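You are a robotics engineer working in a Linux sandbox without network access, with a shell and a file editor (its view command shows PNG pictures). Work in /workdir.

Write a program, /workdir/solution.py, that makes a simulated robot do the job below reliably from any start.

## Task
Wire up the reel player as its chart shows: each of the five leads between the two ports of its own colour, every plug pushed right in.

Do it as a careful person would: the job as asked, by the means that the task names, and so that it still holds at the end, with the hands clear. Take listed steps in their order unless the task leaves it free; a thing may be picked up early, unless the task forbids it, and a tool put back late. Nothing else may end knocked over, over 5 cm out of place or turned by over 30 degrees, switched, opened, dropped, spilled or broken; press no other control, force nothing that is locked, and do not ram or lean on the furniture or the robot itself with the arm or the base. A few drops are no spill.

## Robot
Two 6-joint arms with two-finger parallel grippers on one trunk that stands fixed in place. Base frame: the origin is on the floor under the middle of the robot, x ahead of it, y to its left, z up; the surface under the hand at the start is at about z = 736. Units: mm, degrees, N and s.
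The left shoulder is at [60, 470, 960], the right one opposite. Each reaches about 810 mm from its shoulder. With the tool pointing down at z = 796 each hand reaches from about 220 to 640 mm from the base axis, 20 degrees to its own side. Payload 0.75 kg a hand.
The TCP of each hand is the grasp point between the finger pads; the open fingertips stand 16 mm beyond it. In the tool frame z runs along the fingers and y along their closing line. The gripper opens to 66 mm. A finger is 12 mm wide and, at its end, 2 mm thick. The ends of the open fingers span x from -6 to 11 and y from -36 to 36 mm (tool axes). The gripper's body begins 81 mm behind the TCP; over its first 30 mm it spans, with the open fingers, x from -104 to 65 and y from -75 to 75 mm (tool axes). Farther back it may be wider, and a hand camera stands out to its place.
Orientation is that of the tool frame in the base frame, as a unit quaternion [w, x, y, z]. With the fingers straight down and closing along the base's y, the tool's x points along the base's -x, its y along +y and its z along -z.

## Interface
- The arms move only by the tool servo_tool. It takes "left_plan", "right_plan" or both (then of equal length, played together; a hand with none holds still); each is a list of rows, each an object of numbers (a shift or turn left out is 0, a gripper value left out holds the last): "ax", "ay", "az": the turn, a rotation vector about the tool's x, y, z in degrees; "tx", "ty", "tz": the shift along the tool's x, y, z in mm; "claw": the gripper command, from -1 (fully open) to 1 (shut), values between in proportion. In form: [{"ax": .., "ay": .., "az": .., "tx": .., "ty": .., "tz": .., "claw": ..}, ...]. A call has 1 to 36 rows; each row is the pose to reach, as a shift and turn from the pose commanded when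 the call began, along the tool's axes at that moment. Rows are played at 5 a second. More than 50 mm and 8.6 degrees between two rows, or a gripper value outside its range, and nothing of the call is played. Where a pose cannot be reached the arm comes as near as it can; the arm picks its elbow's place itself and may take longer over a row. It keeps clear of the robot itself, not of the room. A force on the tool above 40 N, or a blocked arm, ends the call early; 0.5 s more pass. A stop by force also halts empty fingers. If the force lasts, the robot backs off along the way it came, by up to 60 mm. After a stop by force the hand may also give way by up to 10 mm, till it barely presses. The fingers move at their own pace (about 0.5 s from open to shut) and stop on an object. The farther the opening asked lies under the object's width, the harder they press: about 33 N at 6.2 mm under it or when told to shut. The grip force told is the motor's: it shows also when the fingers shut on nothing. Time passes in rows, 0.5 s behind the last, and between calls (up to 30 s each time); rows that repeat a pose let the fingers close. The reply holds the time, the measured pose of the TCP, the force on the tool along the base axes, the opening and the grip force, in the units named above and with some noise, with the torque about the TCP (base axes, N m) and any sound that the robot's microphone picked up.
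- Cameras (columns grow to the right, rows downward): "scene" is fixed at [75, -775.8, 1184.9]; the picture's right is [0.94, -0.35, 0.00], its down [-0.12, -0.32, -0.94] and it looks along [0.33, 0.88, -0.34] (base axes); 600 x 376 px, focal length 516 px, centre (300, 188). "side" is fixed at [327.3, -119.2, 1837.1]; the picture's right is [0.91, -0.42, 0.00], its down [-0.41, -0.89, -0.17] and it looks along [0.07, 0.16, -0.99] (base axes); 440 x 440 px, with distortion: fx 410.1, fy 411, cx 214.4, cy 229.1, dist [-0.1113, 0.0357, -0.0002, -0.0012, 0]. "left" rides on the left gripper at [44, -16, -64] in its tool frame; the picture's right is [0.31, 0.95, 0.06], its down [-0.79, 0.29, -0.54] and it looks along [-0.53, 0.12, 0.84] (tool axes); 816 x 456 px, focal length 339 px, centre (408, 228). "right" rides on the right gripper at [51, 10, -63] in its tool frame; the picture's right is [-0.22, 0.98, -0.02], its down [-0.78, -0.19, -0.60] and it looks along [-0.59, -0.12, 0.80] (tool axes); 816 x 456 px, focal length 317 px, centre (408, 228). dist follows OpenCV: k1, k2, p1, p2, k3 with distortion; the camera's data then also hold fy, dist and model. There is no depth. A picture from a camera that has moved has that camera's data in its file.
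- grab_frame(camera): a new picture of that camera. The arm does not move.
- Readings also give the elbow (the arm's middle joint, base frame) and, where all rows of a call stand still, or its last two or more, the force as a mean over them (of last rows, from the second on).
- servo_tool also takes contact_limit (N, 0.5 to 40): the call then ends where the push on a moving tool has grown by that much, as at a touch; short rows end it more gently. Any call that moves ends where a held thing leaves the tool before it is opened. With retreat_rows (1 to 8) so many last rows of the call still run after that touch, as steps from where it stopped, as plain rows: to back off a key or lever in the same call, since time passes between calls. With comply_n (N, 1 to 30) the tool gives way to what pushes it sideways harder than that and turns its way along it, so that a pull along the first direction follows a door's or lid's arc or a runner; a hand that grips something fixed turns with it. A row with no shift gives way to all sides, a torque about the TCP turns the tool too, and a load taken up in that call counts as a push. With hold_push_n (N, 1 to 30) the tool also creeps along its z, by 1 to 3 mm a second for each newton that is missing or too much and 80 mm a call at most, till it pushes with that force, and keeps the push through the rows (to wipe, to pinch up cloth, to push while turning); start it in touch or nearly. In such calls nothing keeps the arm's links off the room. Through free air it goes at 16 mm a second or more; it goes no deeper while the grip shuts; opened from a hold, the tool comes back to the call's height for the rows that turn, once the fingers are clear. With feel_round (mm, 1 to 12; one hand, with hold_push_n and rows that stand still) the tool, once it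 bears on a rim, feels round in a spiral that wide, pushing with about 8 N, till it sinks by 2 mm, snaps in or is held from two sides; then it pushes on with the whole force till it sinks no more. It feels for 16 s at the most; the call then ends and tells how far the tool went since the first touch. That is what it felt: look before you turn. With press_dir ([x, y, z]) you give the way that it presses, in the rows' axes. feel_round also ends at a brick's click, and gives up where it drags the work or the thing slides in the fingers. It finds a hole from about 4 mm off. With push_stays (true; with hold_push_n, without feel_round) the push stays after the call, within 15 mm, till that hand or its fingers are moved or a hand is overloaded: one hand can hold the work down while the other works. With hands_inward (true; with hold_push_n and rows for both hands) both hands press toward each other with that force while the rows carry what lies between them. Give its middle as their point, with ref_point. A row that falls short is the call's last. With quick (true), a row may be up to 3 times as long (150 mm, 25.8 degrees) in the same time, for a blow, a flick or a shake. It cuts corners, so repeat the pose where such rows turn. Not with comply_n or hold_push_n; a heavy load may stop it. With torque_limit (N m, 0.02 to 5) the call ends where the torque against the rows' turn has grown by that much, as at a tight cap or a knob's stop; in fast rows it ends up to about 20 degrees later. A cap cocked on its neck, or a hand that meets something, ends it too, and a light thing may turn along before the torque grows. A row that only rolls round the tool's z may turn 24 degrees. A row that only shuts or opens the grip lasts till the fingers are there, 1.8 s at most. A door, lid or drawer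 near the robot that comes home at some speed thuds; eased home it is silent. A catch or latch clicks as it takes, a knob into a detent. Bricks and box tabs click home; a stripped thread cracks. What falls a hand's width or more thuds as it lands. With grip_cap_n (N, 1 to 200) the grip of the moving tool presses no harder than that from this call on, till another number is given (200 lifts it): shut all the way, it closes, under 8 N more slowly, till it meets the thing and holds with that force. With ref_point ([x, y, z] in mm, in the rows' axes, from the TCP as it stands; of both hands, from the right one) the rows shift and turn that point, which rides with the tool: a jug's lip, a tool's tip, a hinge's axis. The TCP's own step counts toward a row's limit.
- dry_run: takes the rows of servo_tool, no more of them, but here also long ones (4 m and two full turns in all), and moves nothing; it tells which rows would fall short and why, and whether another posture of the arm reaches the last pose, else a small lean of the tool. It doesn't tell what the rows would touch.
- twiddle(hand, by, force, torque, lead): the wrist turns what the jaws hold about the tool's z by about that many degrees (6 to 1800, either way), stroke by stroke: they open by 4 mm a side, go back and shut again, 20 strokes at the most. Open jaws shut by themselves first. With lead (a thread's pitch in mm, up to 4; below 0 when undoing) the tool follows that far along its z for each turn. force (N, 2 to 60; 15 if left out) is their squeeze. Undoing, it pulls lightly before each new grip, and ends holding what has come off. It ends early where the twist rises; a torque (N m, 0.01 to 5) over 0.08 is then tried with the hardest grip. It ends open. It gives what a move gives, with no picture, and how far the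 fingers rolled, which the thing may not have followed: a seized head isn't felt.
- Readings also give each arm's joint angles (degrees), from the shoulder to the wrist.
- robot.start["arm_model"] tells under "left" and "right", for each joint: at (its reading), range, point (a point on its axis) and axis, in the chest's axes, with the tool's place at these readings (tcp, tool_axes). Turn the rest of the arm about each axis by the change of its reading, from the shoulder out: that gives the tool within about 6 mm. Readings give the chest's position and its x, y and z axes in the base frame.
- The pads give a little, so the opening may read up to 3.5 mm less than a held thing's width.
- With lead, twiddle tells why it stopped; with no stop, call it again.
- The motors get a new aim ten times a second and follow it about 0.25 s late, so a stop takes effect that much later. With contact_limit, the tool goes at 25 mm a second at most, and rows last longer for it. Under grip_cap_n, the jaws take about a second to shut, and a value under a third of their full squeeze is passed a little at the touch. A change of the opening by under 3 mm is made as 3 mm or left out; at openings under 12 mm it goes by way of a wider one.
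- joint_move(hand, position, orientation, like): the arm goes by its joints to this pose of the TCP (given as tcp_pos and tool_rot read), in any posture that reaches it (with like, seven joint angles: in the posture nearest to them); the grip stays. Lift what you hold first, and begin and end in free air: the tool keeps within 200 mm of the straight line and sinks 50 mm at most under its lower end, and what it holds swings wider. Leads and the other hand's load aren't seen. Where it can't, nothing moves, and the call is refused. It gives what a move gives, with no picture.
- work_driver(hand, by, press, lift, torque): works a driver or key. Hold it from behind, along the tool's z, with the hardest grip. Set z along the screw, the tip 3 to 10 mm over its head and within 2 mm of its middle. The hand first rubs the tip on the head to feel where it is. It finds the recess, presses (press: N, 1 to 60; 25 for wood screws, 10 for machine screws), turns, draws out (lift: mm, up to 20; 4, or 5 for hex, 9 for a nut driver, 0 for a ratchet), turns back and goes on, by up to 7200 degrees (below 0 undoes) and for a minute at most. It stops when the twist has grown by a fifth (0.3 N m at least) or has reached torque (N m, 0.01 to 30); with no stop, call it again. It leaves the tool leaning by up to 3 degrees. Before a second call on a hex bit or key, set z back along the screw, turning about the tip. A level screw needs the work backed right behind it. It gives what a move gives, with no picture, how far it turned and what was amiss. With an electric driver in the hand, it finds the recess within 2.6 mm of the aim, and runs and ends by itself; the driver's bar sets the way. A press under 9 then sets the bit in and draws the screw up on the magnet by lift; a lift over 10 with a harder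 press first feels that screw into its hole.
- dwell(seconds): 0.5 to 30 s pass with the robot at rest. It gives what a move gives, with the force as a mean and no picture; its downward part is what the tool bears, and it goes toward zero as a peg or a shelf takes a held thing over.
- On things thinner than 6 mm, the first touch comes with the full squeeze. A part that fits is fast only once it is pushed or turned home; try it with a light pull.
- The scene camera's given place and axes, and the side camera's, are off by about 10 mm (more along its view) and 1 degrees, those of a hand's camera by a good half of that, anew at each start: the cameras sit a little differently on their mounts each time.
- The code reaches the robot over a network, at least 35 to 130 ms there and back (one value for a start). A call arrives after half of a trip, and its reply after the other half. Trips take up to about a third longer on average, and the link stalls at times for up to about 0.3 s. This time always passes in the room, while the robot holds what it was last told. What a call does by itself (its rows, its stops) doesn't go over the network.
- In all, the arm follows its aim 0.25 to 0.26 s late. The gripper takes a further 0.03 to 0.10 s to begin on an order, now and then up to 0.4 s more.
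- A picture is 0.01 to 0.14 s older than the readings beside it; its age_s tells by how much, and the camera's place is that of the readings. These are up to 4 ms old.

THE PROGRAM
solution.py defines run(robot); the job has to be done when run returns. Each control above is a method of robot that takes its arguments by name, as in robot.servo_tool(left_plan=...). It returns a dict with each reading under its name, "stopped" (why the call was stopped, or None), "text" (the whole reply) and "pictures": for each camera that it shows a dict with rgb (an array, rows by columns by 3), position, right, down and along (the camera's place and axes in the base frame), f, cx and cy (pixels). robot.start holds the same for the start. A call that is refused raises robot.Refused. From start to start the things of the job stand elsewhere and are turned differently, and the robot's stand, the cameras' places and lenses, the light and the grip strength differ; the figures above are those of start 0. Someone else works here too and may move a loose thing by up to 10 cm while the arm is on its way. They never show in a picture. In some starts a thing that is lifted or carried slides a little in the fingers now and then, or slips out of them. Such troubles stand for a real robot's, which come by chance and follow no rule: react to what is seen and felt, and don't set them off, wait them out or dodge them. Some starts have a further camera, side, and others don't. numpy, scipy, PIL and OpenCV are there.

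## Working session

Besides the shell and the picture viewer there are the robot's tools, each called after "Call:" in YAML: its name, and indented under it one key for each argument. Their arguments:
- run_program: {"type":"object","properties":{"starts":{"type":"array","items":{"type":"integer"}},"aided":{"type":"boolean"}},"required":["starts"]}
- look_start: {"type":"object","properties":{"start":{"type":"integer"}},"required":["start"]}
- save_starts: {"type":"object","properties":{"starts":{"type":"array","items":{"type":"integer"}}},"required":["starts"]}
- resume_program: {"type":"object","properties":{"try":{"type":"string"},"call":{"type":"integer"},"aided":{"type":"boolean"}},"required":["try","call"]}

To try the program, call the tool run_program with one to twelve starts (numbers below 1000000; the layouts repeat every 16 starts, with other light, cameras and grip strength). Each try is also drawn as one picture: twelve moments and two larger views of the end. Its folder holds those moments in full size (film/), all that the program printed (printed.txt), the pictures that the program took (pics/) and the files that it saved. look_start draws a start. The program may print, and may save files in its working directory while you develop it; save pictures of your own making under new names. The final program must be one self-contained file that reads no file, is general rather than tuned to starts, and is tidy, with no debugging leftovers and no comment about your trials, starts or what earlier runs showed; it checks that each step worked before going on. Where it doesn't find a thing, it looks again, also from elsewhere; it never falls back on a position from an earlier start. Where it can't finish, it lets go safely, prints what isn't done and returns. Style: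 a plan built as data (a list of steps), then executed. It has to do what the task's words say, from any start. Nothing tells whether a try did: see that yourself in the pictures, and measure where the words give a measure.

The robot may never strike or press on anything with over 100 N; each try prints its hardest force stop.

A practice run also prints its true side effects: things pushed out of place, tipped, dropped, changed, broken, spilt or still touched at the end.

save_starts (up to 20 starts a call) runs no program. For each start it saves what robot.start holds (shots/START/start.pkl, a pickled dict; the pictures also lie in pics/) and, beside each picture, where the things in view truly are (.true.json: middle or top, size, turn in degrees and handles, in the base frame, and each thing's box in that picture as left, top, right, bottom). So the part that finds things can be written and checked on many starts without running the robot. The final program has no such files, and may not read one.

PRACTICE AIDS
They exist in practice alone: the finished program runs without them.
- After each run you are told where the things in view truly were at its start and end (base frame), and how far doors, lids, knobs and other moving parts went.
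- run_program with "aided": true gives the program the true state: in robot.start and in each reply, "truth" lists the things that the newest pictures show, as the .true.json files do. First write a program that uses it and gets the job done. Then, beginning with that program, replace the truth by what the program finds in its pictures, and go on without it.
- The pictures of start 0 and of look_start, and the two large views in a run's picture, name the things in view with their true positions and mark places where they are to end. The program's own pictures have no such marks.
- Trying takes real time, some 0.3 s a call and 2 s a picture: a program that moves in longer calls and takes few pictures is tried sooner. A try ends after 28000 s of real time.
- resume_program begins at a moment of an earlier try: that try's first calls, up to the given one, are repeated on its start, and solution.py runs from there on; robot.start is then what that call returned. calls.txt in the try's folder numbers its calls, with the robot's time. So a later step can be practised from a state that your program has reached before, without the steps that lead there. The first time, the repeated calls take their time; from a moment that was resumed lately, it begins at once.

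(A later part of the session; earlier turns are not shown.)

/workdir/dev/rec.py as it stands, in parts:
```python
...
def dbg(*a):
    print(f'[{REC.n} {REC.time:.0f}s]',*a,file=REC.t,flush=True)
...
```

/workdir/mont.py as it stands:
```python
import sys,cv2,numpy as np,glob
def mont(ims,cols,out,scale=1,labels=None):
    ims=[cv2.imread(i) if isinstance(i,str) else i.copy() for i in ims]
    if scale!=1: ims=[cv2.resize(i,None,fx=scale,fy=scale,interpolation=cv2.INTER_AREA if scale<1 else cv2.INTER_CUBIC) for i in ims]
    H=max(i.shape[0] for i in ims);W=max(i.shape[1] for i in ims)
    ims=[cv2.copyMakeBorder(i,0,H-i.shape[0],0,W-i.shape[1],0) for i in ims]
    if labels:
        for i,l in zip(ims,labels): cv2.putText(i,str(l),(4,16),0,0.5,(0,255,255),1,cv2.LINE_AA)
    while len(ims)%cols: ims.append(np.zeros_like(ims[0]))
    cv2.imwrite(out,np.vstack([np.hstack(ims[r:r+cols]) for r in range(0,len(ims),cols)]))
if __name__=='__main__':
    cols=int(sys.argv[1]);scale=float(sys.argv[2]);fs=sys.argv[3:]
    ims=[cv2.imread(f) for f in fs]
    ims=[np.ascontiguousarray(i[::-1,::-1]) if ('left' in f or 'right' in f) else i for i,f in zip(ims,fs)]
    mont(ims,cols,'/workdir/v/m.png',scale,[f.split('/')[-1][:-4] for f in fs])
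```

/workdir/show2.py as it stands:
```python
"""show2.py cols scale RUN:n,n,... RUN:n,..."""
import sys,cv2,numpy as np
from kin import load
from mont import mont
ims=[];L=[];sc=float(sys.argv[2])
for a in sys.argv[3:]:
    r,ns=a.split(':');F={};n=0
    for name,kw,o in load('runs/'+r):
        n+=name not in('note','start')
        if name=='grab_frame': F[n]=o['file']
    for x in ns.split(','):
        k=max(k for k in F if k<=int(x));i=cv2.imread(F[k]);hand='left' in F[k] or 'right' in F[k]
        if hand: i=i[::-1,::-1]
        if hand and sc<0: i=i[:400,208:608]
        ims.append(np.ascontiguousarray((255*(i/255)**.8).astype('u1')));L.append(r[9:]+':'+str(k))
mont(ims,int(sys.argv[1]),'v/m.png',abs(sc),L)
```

Call:
run_program:
  starts: [3,5,6,7,8,10,11,12,13,14,15,16]

```text
start 3: the program ran to its end; ended at 1499 s after 1215 calls; force stops 0; side effects: none; picture: runs/020_start3/film.png
truly, at the start (base frame, mm): red sound lead middle [280.0, -132.0, 744.0]; red sound plug middle [405.0, -129.0, 746.0], turned -106.0 degrees; red sound plug middle [385.0, -199.0, 746.0], turned -106.0 degrees; blue usb lead middle [305.0, 43.0, 746.0]; blue usb plug middle [418.0, -1.0, 746.0], turned -128.0 degrees; blue usb plug middle [375.0, -59.0, 746.0], turned -128.0 degrees; white sound lead middle [312.0, 122.0, 745.0]; white sound plug middle [438.0, 132.0, 746.0], turned -102.0 degrees; white sound plug middle [419.0, 62.0, 746.0], turned -103.0 degrees; green power lead middle [336.0, -393.0, 744.0]; green power plug middle [456.0, -365.0, 747.0], turned -94.0 degrees; green power plug middle [450.0, -437.0, 747.0], turned -94.0 degrees; yellow video lead middle [274.0, 176.0, 744.0]; yellow video plug middle [376.0, 245.0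, 747.0], turned -73.0 degrees; yellow video plug middle [396.0, 176.0, 747.0], turned -72.0 degrees; tiny paintbrush middle [249.0, -501.0, 786.0], turned 86.0 degrees
truly, at the end (base frame, mm): red sound lead middle [388.0, -256.0, 761.0]; red sound plug middle [498.0, -133.0, 779.0], turned -94.0 degrees; red sound plug middle [478.0, -397.0, 779.0], turned -95.0 degrees; blue usb lead middle [384.0, -127.0, 760.0]; blue usb plug middle [502.0, -48.0, 778.0], turned -94.0 degrees; blue usb plug middle [490.0, -218.0, 779.0], turned -94.0 degrees; white sound lead middle [414.0, 154.0, 758.0]; white sound plug middle [526.0, 271.0, 779.0], turned -94.0 degrees; white sound plug middle [511.0, 36.0, 779.0], turned -95.0 degrees; green power lead middle [384.0, -192.0, 759.0]; green power plug middle [499.0, -91.0, 779.0], turned -92.0 degrees; green power plug middle [483.0, -305.0, 779.0], turned -95.0 degrees; yellow video lead middle [404.0, 86.0, 774.0]; yellow video plug middle [505.0, -6.0, 778.0], turned -95.0 degrees; yellow video plug middle [516.0, 148.0, 779.0], turned 86.0 degrees; hourglass middle [453.0, 457.0, 805.0], turned -94.0 degrees

start 5: the program ran to its end; ended at 2046 s after 1557 calls; force stops 1, the hardest at 40 N; side effects: none; picture: runs/020_start5/film.png
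truly, at the start (base frame, mm): red sound lead middle [367.0, -41.0, 740.0]; red sound plug middle [492.0, -44.0, 743.0], turned -108.0 degrees; red sound plug middle [469.0, -113.0, 743.0], turned -108.0 degrees; blue usb lead middle [349.0, 68.0, 741.0]; blue usb plug middle [472.0, 79.0, 743.0], turned -101.0 degrees; blue usb plug middle [456.0, 8.0, 743.0], turned -101.0 degrees; white sound lead middle [313.0, 118.0, 741.0]; white sound plug middle [414.0, 191.0, 743.0], turned -72.0 degrees; white sound plug middle [439.0, 122.0, 743.0], turned -72.0 degrees; green power lead middle [320.0, -198.0, 741.0]; green power plug middle [437.0, -237.0, 744.0], turned -125.0 degrees; green power plug middle [395.0, -295.0, 744.0], turned -125.0 degrees; yellow video lead middle [310.0, 247.0, 741.0]; yellow video plug middle [391.0, 339.0, 744.0], turned -59.0 degrees; yellow video plug middle [429.0, 278.0, 744.0], turned -59.0 degrees; tiny paintbrush middle [267.0, -399.0, 779.0], turned 87.0 degrees
truly, at the end (base frame, mm): red sound lead middle [401.0, -140.0, 759.0]; red sound plug middle [505.0, -26.0, 776.0], turned -94.0 degrees; red sound plug middle [492.0, -289.0, 776.0], turned -94.0 degrees; blue usb lead middle [377.0, 112.0, 750.0]; blue usb plug middle [506.0, 60.0, 776.0], turned -93.0 degrees; blue usb plug middle [407.0, 14.0, 743.0], turned -125.0 degrees; white sound lead middle [414.0, 252.0, 757.0]; white sound plug middle [523.0, 380.0, 776.0], turned -93.0 degrees; white sound plug middle [512.0, 146.0, 776.0], turned -92.0 degrees; green power lead middle [394.0, -101.0, 757.0]; green power plug middle [505.0, 17.0, 776.0], turned -92.0 degrees; green power plug middle [495.0, -198.0, 777.0], turned -93.0 degrees; yellow video lead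 middle [398.0, 190.0, 756.0]; yellow video plug middle [515.0, 256.0, 776.0], turned -92.0 degrees; yellow video plug middle [508.0, 104.0, 776.0], turned -94.0 degrees; tiny paintbrush middle [267.0, -399.0, 779.0], turned 87.0 degrees
Not done: plug the blue lead into port 8 from the left (there is no place to look from)

start 6: the program ran to its end; ended at 1226 s after 933 calls; force stops 3, the hardest at 40 N; side effects: none; picture: runs/020_start6/film.png
truly, at the start (base frame, mm): red sound lead middle [319.0, -148.0, 745.0]; red sound plug middle [415.0, -66.0, 747.0], turned -66.0 degrees; red sound plug middle [445.0, -132.0, 747.0], turned -66.0 degrees; blue usb lead middle [294.0, 10.0, 746.0]; blue usb plug middle [399.0, 75.0, 747.0], turned -77.0 degrees; blue usb plug middle [417.0, 4.0, 747.0], turned -76.0 degrees; white sound lead middle [343.0, 47.0, 745.0]; white sound plug middle [411.0, 143.0, 747.0], turned -58.0 degrees; white sound plug middle [472.0, 90.0, 747.0], turned -57.0 degrees; green power lead middle [371.0, -256.0, 745.0]; green power plug middle [492.0, -228.0, 748.0], turned -94.0 degrees; green power plug middle [486.0, -300.0, 748.0], turned -94.0 degrees; yellow video lead middle [334.0, 277.0, 745.0]; yellow video plug middle [447.0, 328.0, 748.0], turned -83.0 degrees; yellow video plug middle [456.0, 256.0, 748.0], turned -83.0 degrees; tiny paintbrush middle [386.0, -411.0, 784.0], turned 100.0 degrees
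truly, at the end (base frame, mm): red sound lead middle [454.0, -141.0, 762.0]; red sound plug middle [532.0, 2.0, 782.0], turned -79.0 degrees; red sound plug middle [579.0, -254.0, 782.0], turned -80.0 degrees; blue usb lead middle [418.0, -16.0, 762.0]; blue usb plug middle [514.0, 89.0, 782.0], turned -78.0 degrees; blue usb plug middle [544.0, -77.0, 782.0], turned -80.0 degrees; white sound lead middle [378.0, 260.0, 765.0]; white sound plug middle [460.0, 405.0, 782.0], turned -79.0 degrees; white sound plug middle [501.0, 179.0, 782.0], turned -80.0 degrees; green power lead middle [435.0, -83.0, 762.0]; green power plug middle [522.0, 45.0, 782.0], turned -78.0 degrees; green power plug middle [560.0, -164.0, 782.0], turned -80.0 degrees; yellow video lead middle [381.0, 213.0, 763.0]; yellow video plug middle [479.0, 284.0, 782.0], turned -80.0 degrees; yellow video plug middle [506.0, 134.0, 782.0], turned -80.0 degrees; tiny paintbrush middle [386.0, -411.0, 784.0], turned 100.0 degrees

start 7: the program ran to its end; ended at 1282 s after 1001 calls; force stops 1, the hardest at 40 N; side effects: none; picture: runs/020_start7/film.png
truly, at the start (base frame, mm): red sound lead middle [398.0, -104.0, 745.0]; red sound plug middle [497.0, -26.0, 748.0], turned -68.0 degrees; red sound plug middle [524.0, -92.0, 748.0], turned -68.0 degrees; blue usb lead middle [317.0, 12.0, 745.0]; blue usb plug middle [422.0, 78.0, 748.0], turned -75.0 degrees; blue usb plug middle [441.0, 8.0, 748.0], turned -75.0 degrees; white sound lead middle [258.0, 254.0, 747.0]; white sound plug middle [385.0, 257.0, 748.0], turned -96.0 degrees; white sound plug middle [368.0, 194.0, 748.0], turned -105.0 degrees; green power lead middle [387.0, -297.0, 745.0];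 green power plug middle [466.0, -201.0, 749.0], turned -56.0 degrees; green power plug middle [506.0, -261.0, 749.0], turned -56.0 degrees; yellow video lead middle [273.0, 322.0, 745.0]; yellow video plug middle [371.0, 398.0, 748.0], turned -69.0 degrees; yellow video plug middle [397.0, 331.0, 748.0], turned -70.0 degrees; tiny paintbrush middle [397.0, -388.0, 787.0], turned 102.0 degrees
truly, at the end (base frame, mm): red sound lead middle [455.0, -114.0, 763.0]; red sound plug middle [530.0, 28.0, 783.0], turned -78.0 degrees; red sound plug middle [584.0, -225.0, 783.0], turned -79.0 degrees; blue usb lead middle [415.0, 12.0, 762.0]; blue usb plug middle [509.0, 116.0, 783.0], turned -78.0 degrees; blue usb plug middle [543.0, -50.0, 782.0], turned -79.0 degrees; white sound lead middle [362.0, 294.0, 764.0]; white sound plug middle [444.0, 430.0, 784.0], turned -78.0 degrees; white sound plug middle [493.0, 206.0, 783.0], turned -78.0 degrees; green power lead middle [437.0, -67.0, 762.0]; green power plug middle [518.0, 71.0, 782.0], turned -76.0 degrees; green power plug middle [562.0, -137.0, 783.0], turned -78.0 degrees; yellow video lead middle [371.0, 214.0, 761.0]; yellow video plug middle [468.0, 309.0, 783.0], turned -78.0 degrees; yellow video plug middle [499.0, 161.0, 783.0], turned -78.0 degrees; tiny paintbrush middle [397.0, -388.0, 787.0], turned 102.0 degrees

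start 8: the program ran to its end; ended at 1151 s after 966 calls; force stops 0; side effects: none; picture: runs/020_start8/film.png
truly, at the start (base frame, mm): red sound lead middle [292.0, -149.0, 742.0]; red sound plug middle [418.0, -158.0, 744.0], turned -112.0 degrees; red sound plug middle [388.0, -233.0, 744.0], turned -113.0 degrees; blue usb lead middle [319.0, -85.0, 742.0]; blue usb plug middle [406.0, 3.0, 744.0], turned -61.0 degrees; blue usb plug middle [440.0, -61.0, 744.0], turned -64.0 degrees; white sound lead middle [376.0, 221.0, 741.0]; white sound plug middle [500.0, 243.0, 744.0], turned -96.0 degrees; white sound plug middle [492.0, 172.0, 744.0], turned -96.0 degrees; green power lead middle [357.0, -324.0, 742.0]; green power plug middle [479.0, -346.0, 745.0], turned -117.0 degrees; green power plug middle [446.0, -410.0, 745.0], turned -117.0 degrees; yellow video lead middle [285.0, 336.0, 742.0]; yellow video plug middle [402.0, 295.0, 745.0], turned -127.0 degrees; yellow video plug middle [359.0, 237.0, 745.0], turned -126.0 degrees; tiny paintbrush middle [275.0, -480.0, 784.0], turned 87.0 degrees
truly, at the end (base frame, mm): red sound lead middle [405.0, -232.0, 760.0]; red sound plug middle [510.0, -110.0, 778.0], turned -92.0 degrees; red sound plug middle [497.0, -370.0, 778.0], turned -93.0 degrees; blue usb lead middle [400.0, -120.0, 760.0]; blue usb plug middle [511.0, -21.0, 778.0], turned -91.0 degrees; blue usb plug middle [503.0, -190.0, 779.0], turned -94.0 degrees; white sound lead middle [416.0, 189.0, 757.0]; white sound plug middle [529.0, 299.0, 778.0], turned -93.0 degrees; white sound plug middle [518.0, 69.0, 778.0], turned -93.0 degrees; green power lead middle [395.0, -167.0, 761.0]; green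 power plug middle [510.0, -65.0, 778.0], turned -92.0 degrees; green power plug middle [500.0, -278.0, 779.0], turned -94.0 degrees; yellow video lead middle [403.0, 107.0, 758.0]; yellow video plug middle [520.0, 176.0, 778.0], turned -92.0 degrees; yellow video plug middle [514.0, 24.0, 778.0], turned -93.0 degrees; tiny paintbrush middle [275.0, -480.0, 784.0], turned 87.0 degrees

start 10: the program ran to its end; ended at 1480 s after 1203 calls; force stops 4, the hardest at 40 N; side effects: none; picture: runs/020_start10/film.png
truly, at the start (base frame, mm): red sound lead middle [328.0, -190.0, 739.0]; red sound plug middle [453.0, -180.0, 742.0], turned -102.0 degrees; red sound plug middle [438.0, -251.0, 742.0], turned -102.0 degrees; blue usb lead middle [287.0, -20.0, 739.0]; blue usb plug middle [410.0, -29.0, 741.0], turned -111.0 degrees; blue usb plug middle [384.0, -96.0, 741.0], turned -111.0 degrees; white sound lead middle [391.0, 140.0, 739.0]; white sound plug middle [518.0, 164.0, 742.0], turned -102.0 degrees; white sound plug middle [503.0, 94.0, 742.0], turned -102.0 degrees; green power lead middle [307.0, -360.0, 739.0]; green power plug middle [420.0, -308.0, 742.0], turned -82.0 degrees; green power plug middle [429.0, -380.0, 742.0], turned -82.0 degrees; yellow video lead middle [299.0, 223.0, 739.0]; yellow video plug middle [413.0, 271.0, 742.0], turned -84.0 degrees; yellow video plug middle [420.0, 200.0, 742.0], turned -84.0 degrees; tiny paintbrush middle [267.0, -482.0, 778.0], turned 86.0 degrees
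truly, at the end (base frame, mm): red sound lead middle [403.0, -240.0, 757.0]; red sound plug middle [514.0, -116.0, 775.0], turned -94.0 degrees; red sound plug middle [494.0, -377.0, 776.0], turned -95.0 degrees; blue usb lead middle [399.0, -107.0, 755.0]; blue usb plug middle [517.0, -29.0, 775.0], turned -93.0 degrees; blue usb plug middle [505.0, -198.0, 775.0], turned -94.0 degrees; white sound lead middle [427.0, 176.0, 755.0]; white sound plug middle [542.0, 290.0, 775.0], turned -94.0 degrees; white sound plug middle [526.0, 59.0, 775.0], turned -94.0 degrees; green power lead middle [399.0, -172.0, 756.0]; green power plug middle [514.0, -72.0, 775.0], turned -93.0 degrees; green power plug middle [498.0, -286.0, 775.0], turned -95.0 degrees; yellow video lead middle [412.0, 99.0, 755.0]; yellow video plug middle [531.0, 168.0, 775.0], turned -94.0 degrees; yellow video plug middle [521.0, 15.0, 775.0], turned -94.0 degrees; tiny paintbrush middle [267.0, -482.0, 778.0], turned 86.0 degrees

start 11: the program ran to its end; ended at 1146 s after 908 calls; force stops 1, the hardest at 40 N; side effects: none; picture: runs/020_start11/film.png
truly, at the start (base frame, mm): red sound lead middle [297.0, -198.0, 740.0]; red sound plug middle [388.0, -103.0, 741.0], turned -58.0 degrees; red sound plug middle [416.0, -167.0, 741.0], turned -59.0 degrees; blue usb lead middle [328.0, 30.0, 738.0]; blue usb plug middle [453.0, 28.0, 741.0], turned -108.0 degrees; blue usb plug middle [430.0, -40.0, 741.0], turned -108.0 degrees; white sound lead middle [266.0, 99.0, 740.0]; white sound plug middle [392.0, 91.0, 741.0], turned -110.0 degrees; white sound plug middle [368.0, 23.0, 741.0], turned -111.0 degrees; green power lead middle [299.0, -272.0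, 739.0]; green power plug middle [405.0, -222.0, 743.0], turned -83.0 degrees; green power plug middle [429.0, -284.0, 742.0], turned -82.0 degrees; yellow video lead middle [324.0, 286.0, 739.0]; yellow video plug middle [448.0, 283.0, 742.0], turned -109.0 degrees; yellow video plug middle [425.0, 214.0, 742.0], turned -109.0 degrees; tiny paintbrush middle [323.0, -440.0, 776.0], turned 95.0 degrees
truly, at the end (base frame, mm): red sound lead middle [413.0, -171.0, 757.0]; red sound plug middle [504.0, -44.0, 777.0], turned -84.0 degrees; red sound plug middle [526.0, -301.0, 777.0], turned -86.0 degrees; blue usb lead middle [388.0, -48.0, 755.0]; blue usb plug middle [494.0, 47.0, 776.0], turned -85.0 degrees; blue usb plug middle [509.0, -122.0, 776.0], turned -86.0 degrees; white sound lead middle [372.0, 230.0, 759.0]; white sound plug middle [468.0, 366.0, 777.0], turned -84.0 degrees; white sound plug middle [488.0, 139.0, 777.0], turned -85.0 degrees; green power lead middle [405.0, -133.0, 758.0]; green power plug middle [498.0, 1.0, 776.0], turned -83.0 degrees; green power plug middle [517.0, -210.0, 777.0], turned -85.0 degrees; yellow video lead middle [371.0, 184.0, 757.0]; yellow video plug middle [476.0, 244.0, 777.0], turned -85.0 degrees; yellow video plug middle [489.0, 93.0, 776.0], turned -86.0 degrees; tiny paintbrush middle [323.0, -440.0, 776.0], turned 95.0 degrees

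start 12: the program ran to its end; ended at 1623 s after 1284 calls; force stops 2, the hardest at 40 N; side effects: none; picture: runs/020_start12/film.png
truly, at the start (base frame, mm): red sound lead middle [300.0, -201.0, 738.0]; red sound plug middle [426.0, -214.0, 741.0], turned -113.0 degrees; red sound plug middle [398.0, -281.0, 741.0], turned -113.0 degrees; blue usb lead middle [285.0, -27.0, 738.0]; blue usb plug middle [403.0, 12.0, 740.0], turned -88.0 degrees; blue usb plug middle [405.0, -60.0, 740.0], turned -88.0 degrees; white sound lead middle [343.0, 149.0, 738.0]; white sound plug middle [469.0, 164.0, 741.0], turned -100.0 degrees; white sound plug middle [457.0, 93.0, 741.0], turned -100.0 degrees; green power lead middle [304.0, -411.0, 738.0]; green power plug middle [412.0, -350.0, 742.0], turned -77.0 degrees; green power plug middle [428.0, -420.0, 742.0], turned -77.0 degrees; yellow video lead middle [274.0, 197.0, 739.0]; yellow video plug middle [376.0, 270.0, 741.0], turned -71.0 degrees; yellow video plug middle [398.0, 201.0, 741.0], turned -71.0 degrees; hourglass middle [493.0, 446.0, 806.0], turned -98.0 degrees
truly, at the end (base frame, mm): red sound lead middle [368.0, -262.0, 757.0]; red sound plug middle [489.0, -151.0, 776.0], turned -98.0 degrees; red sound plug middle [453.0, -406.0, 776.0], turned -98.0 degrees; blue usb lead middle [375.0, -128.0, 755.0]; blue usb plug middle [499.0, -59.0, 776.0], turned -98.0 degrees; blue usb plug middle [475.0, -228.0, 776.0], turned -99.0 degrees; white sound lead middle [423.0, 158.0, 755.0]; white sound plug middle [547.0, 257.0, 776.0], turned -98.0 degrees; white sound plug middle [515.0, 31.0, 776.0], turned -99.0 degrees; green power lead middle [369.0, -200.0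, 755.0]; green power plug middle [492.0, -105.0, 776.0], turned -97.0 degrees; green power plug middle [463.0, -315.0, 776.0], turned -99.0 degrees; yellow video lead middle [480.0, 46.0, 773.0]; yellow video plug middle [526.0, 135.0, 776.0], turned -96.0 degrees; yellow video plug middle [505.0, -14.0, 776.0], turned -97.0 degrees; hourglass middle [493.0, 446.0, 806.0], turned -98.0 degrees

start 13: the program ran to its end; ended at 1241 s after 1005 calls; force stops 4, the hardest at 40 N; side effects: none; picture: runs/020_start13/film.png
truly, at the start (base frame, mm): red sound lead middle [335.0, -132.0, 741.0]; red sound plug middle [455.0, -89.0, 742.0], turned -87.0 degrees; red sound plug middle [458.0, -161.0, 742.0], turned -87.0 degrees; blue usb lead middle [327.0, -74.0, 740.0]; blue usb plug middle [450.0, -55.0, 742.0], turned -98.0 degrees; blue usb plug middle [440.0, -126.0, 742.0], turned -98.0 degrees; white sound lead middle [351.0, 60.0, 740.0]; white sound plug middle [425.0, 163.0, 742.0], turned -52.0 degrees; white sound plug middle [469.0, 106.0, 742.0], turned -52.0 degrees; green power lead middle [368.0, -289.0, 740.0]; green power plug middle [492.0, -289.0, 743.0], turned -107.0 degrees; green power plug middle [471.0, -358.0, 743.0], turned -107.0 degrees; yellow video lead middle [336.0, 342.0, 740.0]; yellow video plug middle [460.0, 344.0, 743.0], turned -106.0 degrees; yellow video plug middle [440.0, 274.0, 743.0], turned -106.0 degrees; tiny paintbrush middle [327.0, -442.0, 778.0], turned 93.0 degrees
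truly, at the end (base frame, mm): red sound lead middle [428.0, -187.0, 758.0]; red sound plug middle [525.0, -53.0, 777.0], turned -87.0 degrees; red sound plug middle [538.0, -312.0, 777.0], turned -88.0 degrees; blue usb lead middle [409.0, -50.0, 755.0]; blue usb plug middle [518.0, 37.0, 777.0], turned -86.0 degrees; blue usb plug middle [526.0, -132.0, 777.0], turned -88.0 degrees; white sound lead middle [402.0, 236.0, 758.0]; white sound plug middle [505.0, 357.0, 778.0], turned -87.0 degrees; white sound plug middle [516.0, 129.0, 777.0], turned -87.0 degrees; green power lead middle [416.0, -120.0, 757.0]; green power plug middle [520.0, -8.0, 777.0], turned -86.0 degrees; green power plug middle [530.0, -220.0, 777.0], turned -88.0 degrees; yellow video lead middle [398.0, 155.0, 755.0]; yellow video plug middle [508.0, 234.0, 777.0], turned -86.0 degrees; yellow video plug middle [516.0, 83.0, 777.0], turned -87.0 degrees; tiny paintbrush middle [327.0, -442.0, 778.0], turned 93.0 degrees

start 14: the program ran to its end; ended at 1252 s after 1032 calls; force stops 0; side effects: none; picture: runs/020_start14/film.png
truly, at the start (base frame, mm): red sound lead middle [265.0, -208.0, 734.0]; red sound plug middle [365.0, -130.0, 737.0], turned -69.0 degrees; red sound plug middle [391.0, -198.0, 737.0], turned -69.0 degrees; blue usb lead middle [279.0, -52.0, 734.0]; blue usb plug middle [384.0, 15.0, 737.0], turned -74.0 degrees; blue usb plug middle [403.0, -55.0, 737.0], turned -74.0 degrees; white sound lead middle [333.0, 81.0, 734.0]; white sound plug middle [445.0, 139.0, 737.0], turned -79.0 degrees; white sound plug middle [459.0, 68.0, 737.0], turned -79.0 degrees; green power lead middle [339.0, -261.0, 734.0]; green power plug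 middle [461.0, -211.0, 738.0], turned -114.0 degrees; green power plug middle [431.0, -277.0, 738.0], turned -114.0 degrees; yellow video lead middle [378.0, 300.0, 734.0]; yellow video plug middle [496.0, 262.0, 737.0], turned -125.0 degrees; yellow video plug middle [455.0, 203.0, 737.0], turned -125.0 degrees; tiny paintbrush middle [235.0, -492.0, 776.0], turned 86.0 degrees
truly, at the end (base frame, mm): red sound lead middle [368.0, -248.0, 753.0]; red sound plug middle [480.0, -130.0, 771.0], turned -94.0 degrees; red sound plug middle [461.0, -389.0, 771.0], turned -95.0 degrees; blue usb lead middle [365.0, -115.0, 751.0]; blue usb plug middle [484.0, -40.0, 771.0], turned -94.0 degrees; blue usb plug middle [472.0, -209.0, 771.0], turned -94.0 degrees; white sound lead middle [394.0, 170.0, 752.0]; white sound plug middle [511.0, 279.0, 772.0], turned -94.0 degrees; white sound plug middle [493.0, 49.0, 771.0], turned -95.0 degrees; green power lead middle [371.0, -210.0, 752.0]; green power plug middle [481.0, -84.0, 771.0], turned -95.0 degrees; green power plug middle [465.0, -297.0, 772.0], turned -95.0 degrees; yellow video lead middle [379.0, 91.0, 750.0]; yellow video plug middle [499.0, 156.0, 771.0], turned -93.0 degrees; yellow video plug middle [488.0, 5.0, 771.0], turned -95.0 degrees; hourglass middle [442.0, 465.0, 794.0], turned -94.0 degrees

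start 15: the program ran to its end; ended at 1936 s after 1393 calls; force stops 4, the hardest at 40 N; side effects: none; picture: runs/020_start15/film.png
truly, at the start (base frame, mm): red sound lead middle [368.0, -153.0, 738.0]; red sound plug middle [493.0, -157.0, 740.0], turned -108.0 degrees; red sound plug middle [469.0, -226.0, 740.0], turned -109.0 degrees; blue usb lead middle [376.0, -78.0, 738.0]; blue usb plug middle [458.0, 14.0, 739.0], turned -57.0 degrees; blue usb plug middle [494.0, -47.0, 739.0], turned -60.0 degrees; white sound lead middle [306.0, 153.0, 739.0]; white sound plug middle [431.0, 141.0, 740.0], turned -107.0 degrees; white sound plug middle [402.0, 73.0, 740.0], turned -115.0 degrees; green power lead middle [266.0, -226.0, 737.0]; green power plug middle [385.0, -257.0, 740.0], turned -122.0 degrees; green power plug middle [347.0, -318.0, 740.0], turned -122.0 degrees; yellow video lead middle [325.0, 207.0, 737.0]; yellow video plug middle [414.0, 284.0, 740.0], turned -71.0 degrees; yellow video plug middle [452.0, 219.0, 740.0], turned -67.0 degrees; tiny paintbrush middle [320.0, -455.0, 779.0], turned 93.0 degrees
truly, at the end (base frame, mm): red sound lead middle [431.0, -188.0, 753.0]; red sound plug middle [524.0, -59.0, 772.0], turned -85.0 degrees; red sound plug middle [536.0, -324.0, 772.0], turned -87.0 degrees; blue usb lead middle [420.0, -38.0, 752.0]; blue usb plug middle [518.0, 24.0, 772.0], turned -85.0 degrees; blue usb plug middle [514.0, 4.0, 744.0], turned -42.0 degrees; white sound lead middle [404.0, 221.0, 754.0]; white sound plug middle [504.0, 345.0, 772.0], turned -87.0 degrees; white sound plug middle [516.0, 109.0, 772.0], turned -88.0 degrees; green power lead middle [423.0, -137.0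, 756.0]; green power plug middle [520.0, -16.0, 772.0], turned -91.0 degrees; green power plug middle [530.0, -233.0, 772.0], turned -87.0 degrees; yellow video lead middle [399.0, 142.0, 752.0]; yellow video plug middle [508.0, 222.0, 772.0], turned -87.0 degrees; yellow video plug middle [516.0, 67.0, 772.0], turned -87.0 degrees; tiny paintbrush middle [320.0, -455.0, 779.0], turned 93.0 degrees
Not done: plug the blue lead into port 8 from the left (there is no place to look from)

start 16: the program ran to its end; ended at 1298 s after 1045 calls; force stops 0; side effects: none; picture: runs/020_start16/film.png
truly, at the start (base frame, mm): red sound lead middle [265.0, -67.0, 738.0]; red sound plug middle [391.0, -62.0, 741.0], turned -105.0 degrees; red sound plug middle [372.0, -132.0, 741.0], turned -105.0 degrees; blue usb lead middle [356.0, 78.0, 738.0]; blue usb plug middle [459.0, 145.0, 740.0], turned -77.0 degrees; blue usb plug middle [480.0, 75.0, 740.0], turned -74.0 degrees; white sound lead middle [261.0, 67.0, 739.0]; white sound plug middle [325.0, 171.0, 741.0], turned -50.0 degrees; white sound plug middle [386.0, 109.0, 741.0], turned -58.0 degrees; green power lead middle [419.0, -249.0, 738.0]; green power plug middle [536.0, -209.0, 742.0], turned -88.0 degrees; green power plug middle [538.0, -281.0, 742.0], turned -88.0 degrees; yellow video lead middle [292.0, 340.0, 738.0]; yellow video plug middle [399.0, 402.0, 741.0], turned -77.0 degrees; yellow video plug middle [415.0, 332.0, 741.0], turned -77.0 degrees; tiny paintbrush middle [361.0, -425.0, 779.0], turned 99.0 degrees
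truly, at the end (base frame, mm): red sound lead middle [439.0, -157.0, 753.0]; red sound plug middle [517.0, -11.0, 774.0], turned -80.0 degrees; red sound plug middle [558.0, -272.0, 774.0], turned -81.0 degrees; blue usb lead middle [414.0, 13.0, 755.0]; blue usb plug middle [501.0, 74.0, 774.0], turned -84.0 degrees; blue usb plug middle [528.0, -94.0, 774.0], turned -82.0 degrees; white sound lead middle [397.0, 221.0, 764.0]; white sound plug middle [452.0, 389.0, 774.0], turned -79.0 degrees; white sound plug middle [490.0, 159.0, 774.0], turned -80.0 degrees; green power lead middle [418.0, -91.0, 754.0]; green power plug middle [508.0, 31.0, 774.0], turned -80.0 degrees; green power plug middle [542.0, -180.0, 774.0], turned -83.0 degrees; yellow video lead middle [370.0, 175.0, 755.0]; yellow video plug middle [470.0, 268.0, 774.0], turned -81.0 degrees; yellow video plug middle [494.0, 116.0, 774.0], turned -81.0 degrees; tiny paintbrush middle [361.0, -425.0, 779.0], turned 99.0 degrees
```

```bash
cd /workdir && cat > sm <<'E'
#!/bin/bash
for r in "$@"; do d=$(ls -d /workdir/runs/${r}*); for e in $d; do echo "== $(basename $e) $(tail -1 $e/dbg.txt | cut -d']' -f1)]"; cat $e/printed.txt; grep -E "SETBACK|STOPPED|RELAY|False" $e/dbg.txt | sed -E 's/ [0-9]+s\]/]/; s/stopped in row ([0-9]+) \((.)[a-z]* hand\): the force on the tool passed its limit at ([0-9]+).*/r\1 \2 \3N/; s/SETBACK /!/; s/  +/ /g' | cut -c1-75 | tr '\n' ' '; echo; done; done
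E
./sm 020
```

```text
== 020_start10 [1201 1475s]
[140] !another lead came up with the plug [157] RELAY left 30 -13 25 [-124.0 10.1] [227] !another lead came up with the plug [244] RELAY left 30 -13 29 [-124.0 25.1] [592] !another lead came up with the plug [608] RELAY left 30 -13 32 [-104.0 250.1] [771] STOPPED r1 r 40N [939] PRESS blue right 35 push 24 [-1.4 -0.4 0.7] False [1020] STOPPED r1 r 40N [1098] STOPPED r1 r 40N [1103] STOPPED r1 r 40N 
== 020_start11 [906 1141s]
[581] PRESS red right 20 push 32 [-4.3 0.2 0.4] False [833] STOPPED r1 r 40N 
== 020_start12 [1282 1617s]
[481] !something keeps the fingers from the plug [501] RELAY left 30 -13 11 [-124.0 161.6] [510] !something keeps the fingers from the plug [544] !something keeps the fingers from the plug [687] STOPPED r1 r 40N [692] STOPPED r1 r 40N [866] PRESS red right 15 push 31 [-3.9 0.1 1.7] False [938] RELAY left 30 -13 34 [-104.0 146.6] [1012] !another lead came up with the plug [1028] RELAY left 30 -13 28 [-104.0 71.6] [1100] !another lead came up with the plug [1116] RELAY left 30 -13 29 [-124.0 71.6] 
== 020_start13 [1003 1236s]
[225] STOPPED r1 r 40N [525] STOPPED r1 l 40N [748] STOPPED r1 r 40N [754] STOPPED r1 r 40N [831] !another lead came up with the plug [847] RELAY right 30 -13 33 [-84.0 -154.1] 
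== 020_start14 [1030 1248s]
[800] !another lead came up with the plug [816] RELAY left 30 -13 26 [-104.0 281.1] [837] !another lead came up with the plug [886] !the plug sits badly in the fingers 
== 020_start15 [1391 1931s]
Not done: plug the blue lead into port 8 from the left (there is no place to look from)
[243] STOPPED r1 r 40N [248] PRESS red right 20 push 31 [-1.3 0.7 -0.1] False [786] STOPPED r1 r 40N [790] STOPPED r1 r 40N [818] RELAY right 10 -46 5 [-64.0 -124.8] [827] !something keeps the fingers from the plug [849] RELAY right 10 -46 1 [-64.0 -124.8] [859] !the fingers shut on nothing [862] STOPPED r4 r 40N [884] RELAY right 10 -46 0 [-64.0 -124.8] [894] !the fingers shut on nothing [918] PRESS white left 20 push 24 [-1.8 -0.8 1.4] False [976] PRESS green right 45 push 25 [-1.0 1.0 0.0] False [1014] RELAY right 20 -46 -3 [-64.0 -124.8] [1023] !something keeps the fingers from the plug [1090] !there is no place to look from [1106] !there is no place to look from [1186] !there is no place to look from [1203] !there is no place to look from [1220] !there is no place to look from [1246] PRESS red right 20 push 24 [-1.7 0.8 1.2] False [1277] PRESS white left 20 push 24 [-2.4 -0.6 2.2] False [1344] !there is no place to look from [1360] !there is no place to look from [1377] !there is no place to look from 
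== 020_start16 [1043 1293s]
[605] PRESS white left 15 push 33.0 [-2.9 1.0 2.3] False [631] PRESS white left 15 push 32 [-2.1 0.8 2.3] False [859] !another lead came up with the plug [875] RELAY right 30 -13 34 [-144.0 -274.3] 
== 020_start3 [1213 1493s]
[317] !there is no place to look from [335] !there is no place to look from [353] !there is no place to look from [458] !something keeps the fingers from the plug [478] RELAY left 30 -13 32 [-84.0 249.8] [547] !another lead came up with the plug [563] RELAY left 30 -13 24 [-84.0 204.8] [584] !another lead came up with the plug [804] PRESS red right 15 push 33.0 [-4.1 -1.5 3.3] False [838] PRESS red right 15 push 31.0 [-4.4 -0.4 2.2] False [886] PRESS red right 15 push 24 [-2.3 0.1 1.4] False 
== 020_start5 [1555 2042s]
Not done: plug the blue lead into port 8 from the left (there is no place to look from)
[508] PRESS white left 20 push 24 [-1.7 -0.8 2.5] False [530] PRESS white left 20 push 24 [-2.5 -1.1 2.0] False [672] PRESS red right 20 push 33 [-4.2 -0.3 0.1] False [725] RELAY left 30 -13 21 [-84.0 -19.7] [771] RELAY left 30 -13 17 [-104.0 -19.7] [815] !there is no place to look from [833] !there is no place to look from [851] !there is no place to look from [1019] STOPPED r1 l 40N [1024] PRESS white left 20 push 24 [-2.7 -0.8 1.8] False [1046] PRESS white left 20 push 24 [-2.8 -0.9 2.1] False [1115] !there is no place to look from [1133] !there is no place to look from [1151] !there is no place to look from [1186] PRESS white left 20 push 24 [-2.7 -0.9 2.1] False [1208] PRESS white left 20 push 24 [-2.9 -0.6 2.2] False [1230] PRESS white left 20 push 24 [-2.5 -0.8 2.4] False [1293] PRESS red right 40 push 24 [-2.7 0.8 -1.7] False [1321] !there is no place to look from [1339] !there is no place to look from [1357] !there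 is no place to look from [1392] PRESS white left 20 push 24 [-3.0 -0.9 2.2] False [1414] PRESS white left 20 push 24 [-2.4 -1.0 2.2] False [1436] PRESS white left 20 push 24 [-2.7 -0.8 2.0] False [1505] !there is no place to look from [1523] !there is no place to look from [1541] !there is no place to look from 
== 020_start6 [931 1220s]
[307] STOPPED r1 l 40N [583] STOPPED r1 r 40N [589] STOPPED r1 r 40N [837] PRESS red right 25 push 32.0 [-3.0 0.8 0.2] False 
== 020_start7 [999 1278s]
[326] RELAY right 10 -13 27 [-104.0 -33.3] [402] !another lead came up with the plug [418] RELAY left 30 -13 18 [-124.0 -18.3] [439] !another lead came up with the plug [924] STOPPED r1 r 40N 
== 020_start8 [964 1146s]
[387] RELAY left 0 -13 27 [-104.0 176.2] [643] PRESS white left 20 push 25 [-1.7 0.5 0.5] False [870] PRESS red right 15 push 31 [-0.6 -1.0 1.4] False 
```

```bash
cd /workdir && ./lg 020_start5 706 816 | grep -v -E " plug \[|astride" | cut -c1-110; ./lg 020_start3 298 318 | cut -c1-110;  ./lg 020_start15 1075 1091 | cut -c1-110
```

```text
[710 878s]  spot (-47 -34 -28 | 0.86 1.00)
[725 905s]  lies [-48.5 -34.2 4.1 -28.5 0.3 -2.5]
[725 905s]  RELAY left 30 -13 21 [-84.0 -19.7]
[735 921s]  shut 15.0 -0.8 [-2.5 0.0 -0.4 0.0 -0.1 0.0]
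[740 926s]  held [-2.2 -0.0 -0.6 -0.5 -1.3 0.2] 0.78 0.78 
[756 948s]  spot (-79 -29 -29 | 0.86 1.00)
[771 974s]  lies [-80.2 -29.6 4.3 -29.2 -0.5 -1.6]
[771 974s]  RELAY left 30 -13 17 [-104.0 -19.7]
[781 990s]  shut 15.0 -0.8 [-2.3 0.0 -0.8 0.0 -0.4 0.0]
[786 995s]  held [-1.3 0.1 -0.8 -0.0 -0.8 0.9] 0.70 0.70 
[802 1017s]  spot (-100 -31 -31 | 0.86 1.00)
[810 1030s]  port 2 [-1.5 0.2 -1.4]
[815 1038s] SETBACK there is no place to look from
[815 1038s] STEP 7 plug the blue lead
[300 386s]  seated white left [-0.8 -0.2 0.9 -0.2 1.6 0.5] 0.66 1.00
[300 386s] STEP 4 plug the blue lead
[304 392s]  spot (-91 62 -22 | 0.92 1.00)
[312 406s]  port 2 [-0.1 -0.1 -0.1]
[317 413s]  plug [-0.2 -0.7 0.4 -0.4 1.4 -4.9] 0.95 1.00
[317 413s] SETBACK there is no place to look from
[317 413s] STEP 4 plug the blue lead
[1077 1407s]  spot (-24 -6 -124 | 0.67 1.00)
[1080 1412s]  spot (-24 -6 -124 | 0.67 1.00)
[1087 1428s]  plug [-0.2 -5.0 0.5 -11.1 2.0 -9.1] 0.61 1.00
[1090 1432s]  plug [0.2 -0.7 5.4 -1.5 10.2 2.8] 0.65 1.00
[1090 1432s] SETBACK there is no place to look from
[1090 1432s] STEP 7 plug the blue lead
```

```bash
cd /workdir && export OPENBLAS_NUM_THREADS=1 && A=""; for d in runs/020*; do n=$(grep COVERED $d/dbg.txt | sed -E 's/^\[([0-9]+).*/\1/' | awk 'NR==1||$1-p>40{printf "%s%s",s,$1;s=","}{p=$1}'); [ -n "$n" ] && A="$A $(basename $d):$n"; done; echo $A; python3 show2.py 6 -0.62 $A
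```

```text
020_start10:134,221,306,586 020_start12:1006 020_start13:825 020_start14:794 020_start16:853 020_start7:396
```

View /workdir/v/m.png

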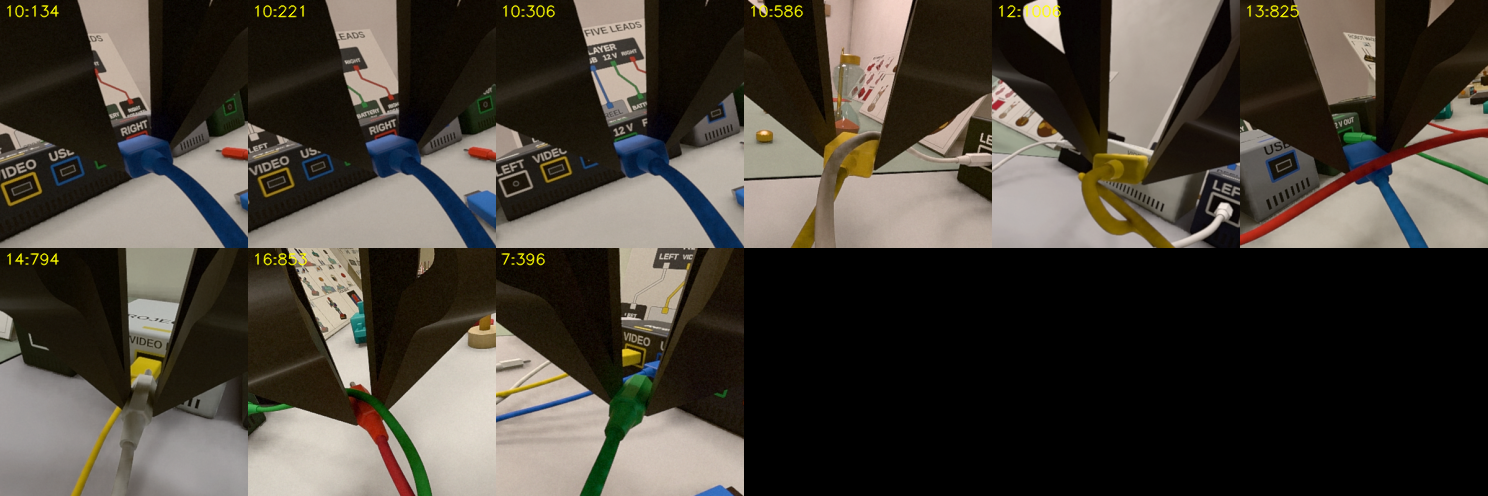

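```bash
cd /workdir && export OPENBLAS_NUM_THREADS=1 && for a in "12 470 481" "12 495 510" "12 535 544" "3 448 458" "3 530 547" "3 570 584" "12 1085 1100" "14 822 837" "7 425 439" "14 868 886"; do set -- $a; echo "-- $1"; ./lg 020_start$1 $2 $3 | grep -E "lies|astride|shut|held|grip" | cut -c1-110; done; python3 show2.py 6 -0.62 020_start12:470,481,510,544,495,1094 020_start3:448,458,536,541 020_start15:818,827
```

```text
-- 12
[472 602s]  lies [-139.5 298.2 6.6 25.1 -0.3 0.5]
[472 602s]  grip left 35 -13 0 15 -17
[481 615s]  astride [5.0 -4.2 12.0] [-11.0 9.0 27.0] [1.0 -4.3 -1.0 0.1 -3.0 0.2] 0.53
-- 12
[501 643s]  lies [-151.3 310.1 6.4 11.8 -0.3 -1.2]
[510 657s]  astride [4.9 -4.1 12.0] [-12.0 9.0 27.0] [-0.2 0.2 0.1 0.1 0.1 0.7] 0.88
-- 12
[535 693s]  lies [-151.2 310.2 6.2 11.8 -0.2 -1.0]
[535 693s]  grip left 35 -13 0 4 -29
[544 706s]  astride [5.3 -4.4 11.2] [-12.0 10.0 27.0] [-0.0 0.2 0.1 0.2 -0.6 0.9] 0.88
-- 3
[449 601s]  lies [-86.7 360.8 10.8 60.6 -1.5 -41.7]
[449 601s]  grip left 35 -13 0 18 -2
[458 614s]  astride [11.7 -7.3 13.1] [2.0 -1.0 16.0] [-1.3 1.9 0.5 -1.0 0.3 7.9] 0.03
-- 3
[535 718s]  astride [0.0 -0.2 0.7] [-5.0 5.0 5.0] [1.0 -0.8 -0.3 -0.3 0.9 0.3] 0.90
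[536 720s]  shut 20.8 1.6 [0.5 0.0 -1.2 0.0 -0.1 0.0]
[541 725s]  held [0.5 -0.2 -2.9 1.2 -7.5 -1.6] 0.25 0.28 
-- 3
[572 766s]  astride [0.4 0.3 0.3] [-4.0 5.0 5.0] [0.4 -0.5 -0.3 0.1 0.1 2.1] 0.90
[573 768s]  shut 21.0 1.8 [-0.0 0.0 -0.4 0.0 -0.1 0.0]
[578 773s]  held [0.0 -0.4 -1.8 0.6 -6.7 -0.4] 0.25 0.28 
-- 12
[1088 1382s]  astride [0.8 -0.1 0.7] [-4.0 10.0 5.0] [-1.8 0.1 3.8 -5.0 6.2 -12.0] 0.47
[1089 1383s]  shut 22.4 1.5 [-0.6 0.0 -2.1 0.0 -6.6 0.0]
[1094 1388s]  held [-3.8 -0.3 1.5 -1.2 -1.1 -12.4] 0.44 0.69 
-- 14
[825 1003s]  astride [0.2 0.2 0.8] [-4.0 4.0 5.0] [-0.2 -0.1 -0.0 0.1 -0.5 -0.1] 0.73
[826 1005s]  shut 10.5 -1.5 [-1.0 0.0 -0.8 -0.0 -0.3 0.4]
[831 1010s]  held [-0.1 0.0 -0.6 0.3 -0.0 0.3] 0.64 0.64 COVERED
-- 7
[427 580s]  astride [0.1 -0.6 0.7] [-6.0 9.0 4.0] [-0.1 0.0 0.5 -0.1 0.9 -3.5] 0.68
[428 582s]  shut 11.1 -0.5 [0.4 0.0 -0.5 0.0 -0.6 -5.0]
[433 587s]  held [1.5 0.1 -0.5 0.0 -0.6 -5.3] 0.65 0.65 COVERED
-- 14
[868 1061s]  shut 10.5 -1.5 [-1.1 0.0 -0.8 0.0 -0.7 0.7]
[873 1066s]  held [-0.5 0.0 -0.9 0.2 -0.4 0.8] 0.57 0.59 
[883 1077s]  held [-0.7 -0.0 -0.6 0.2 0.7 10.2] 0.53 0.53 
[886 1081s]  held [3.7 0.9 -4.0 6.1 -24.1 15.2] 0.39 0.51 
```

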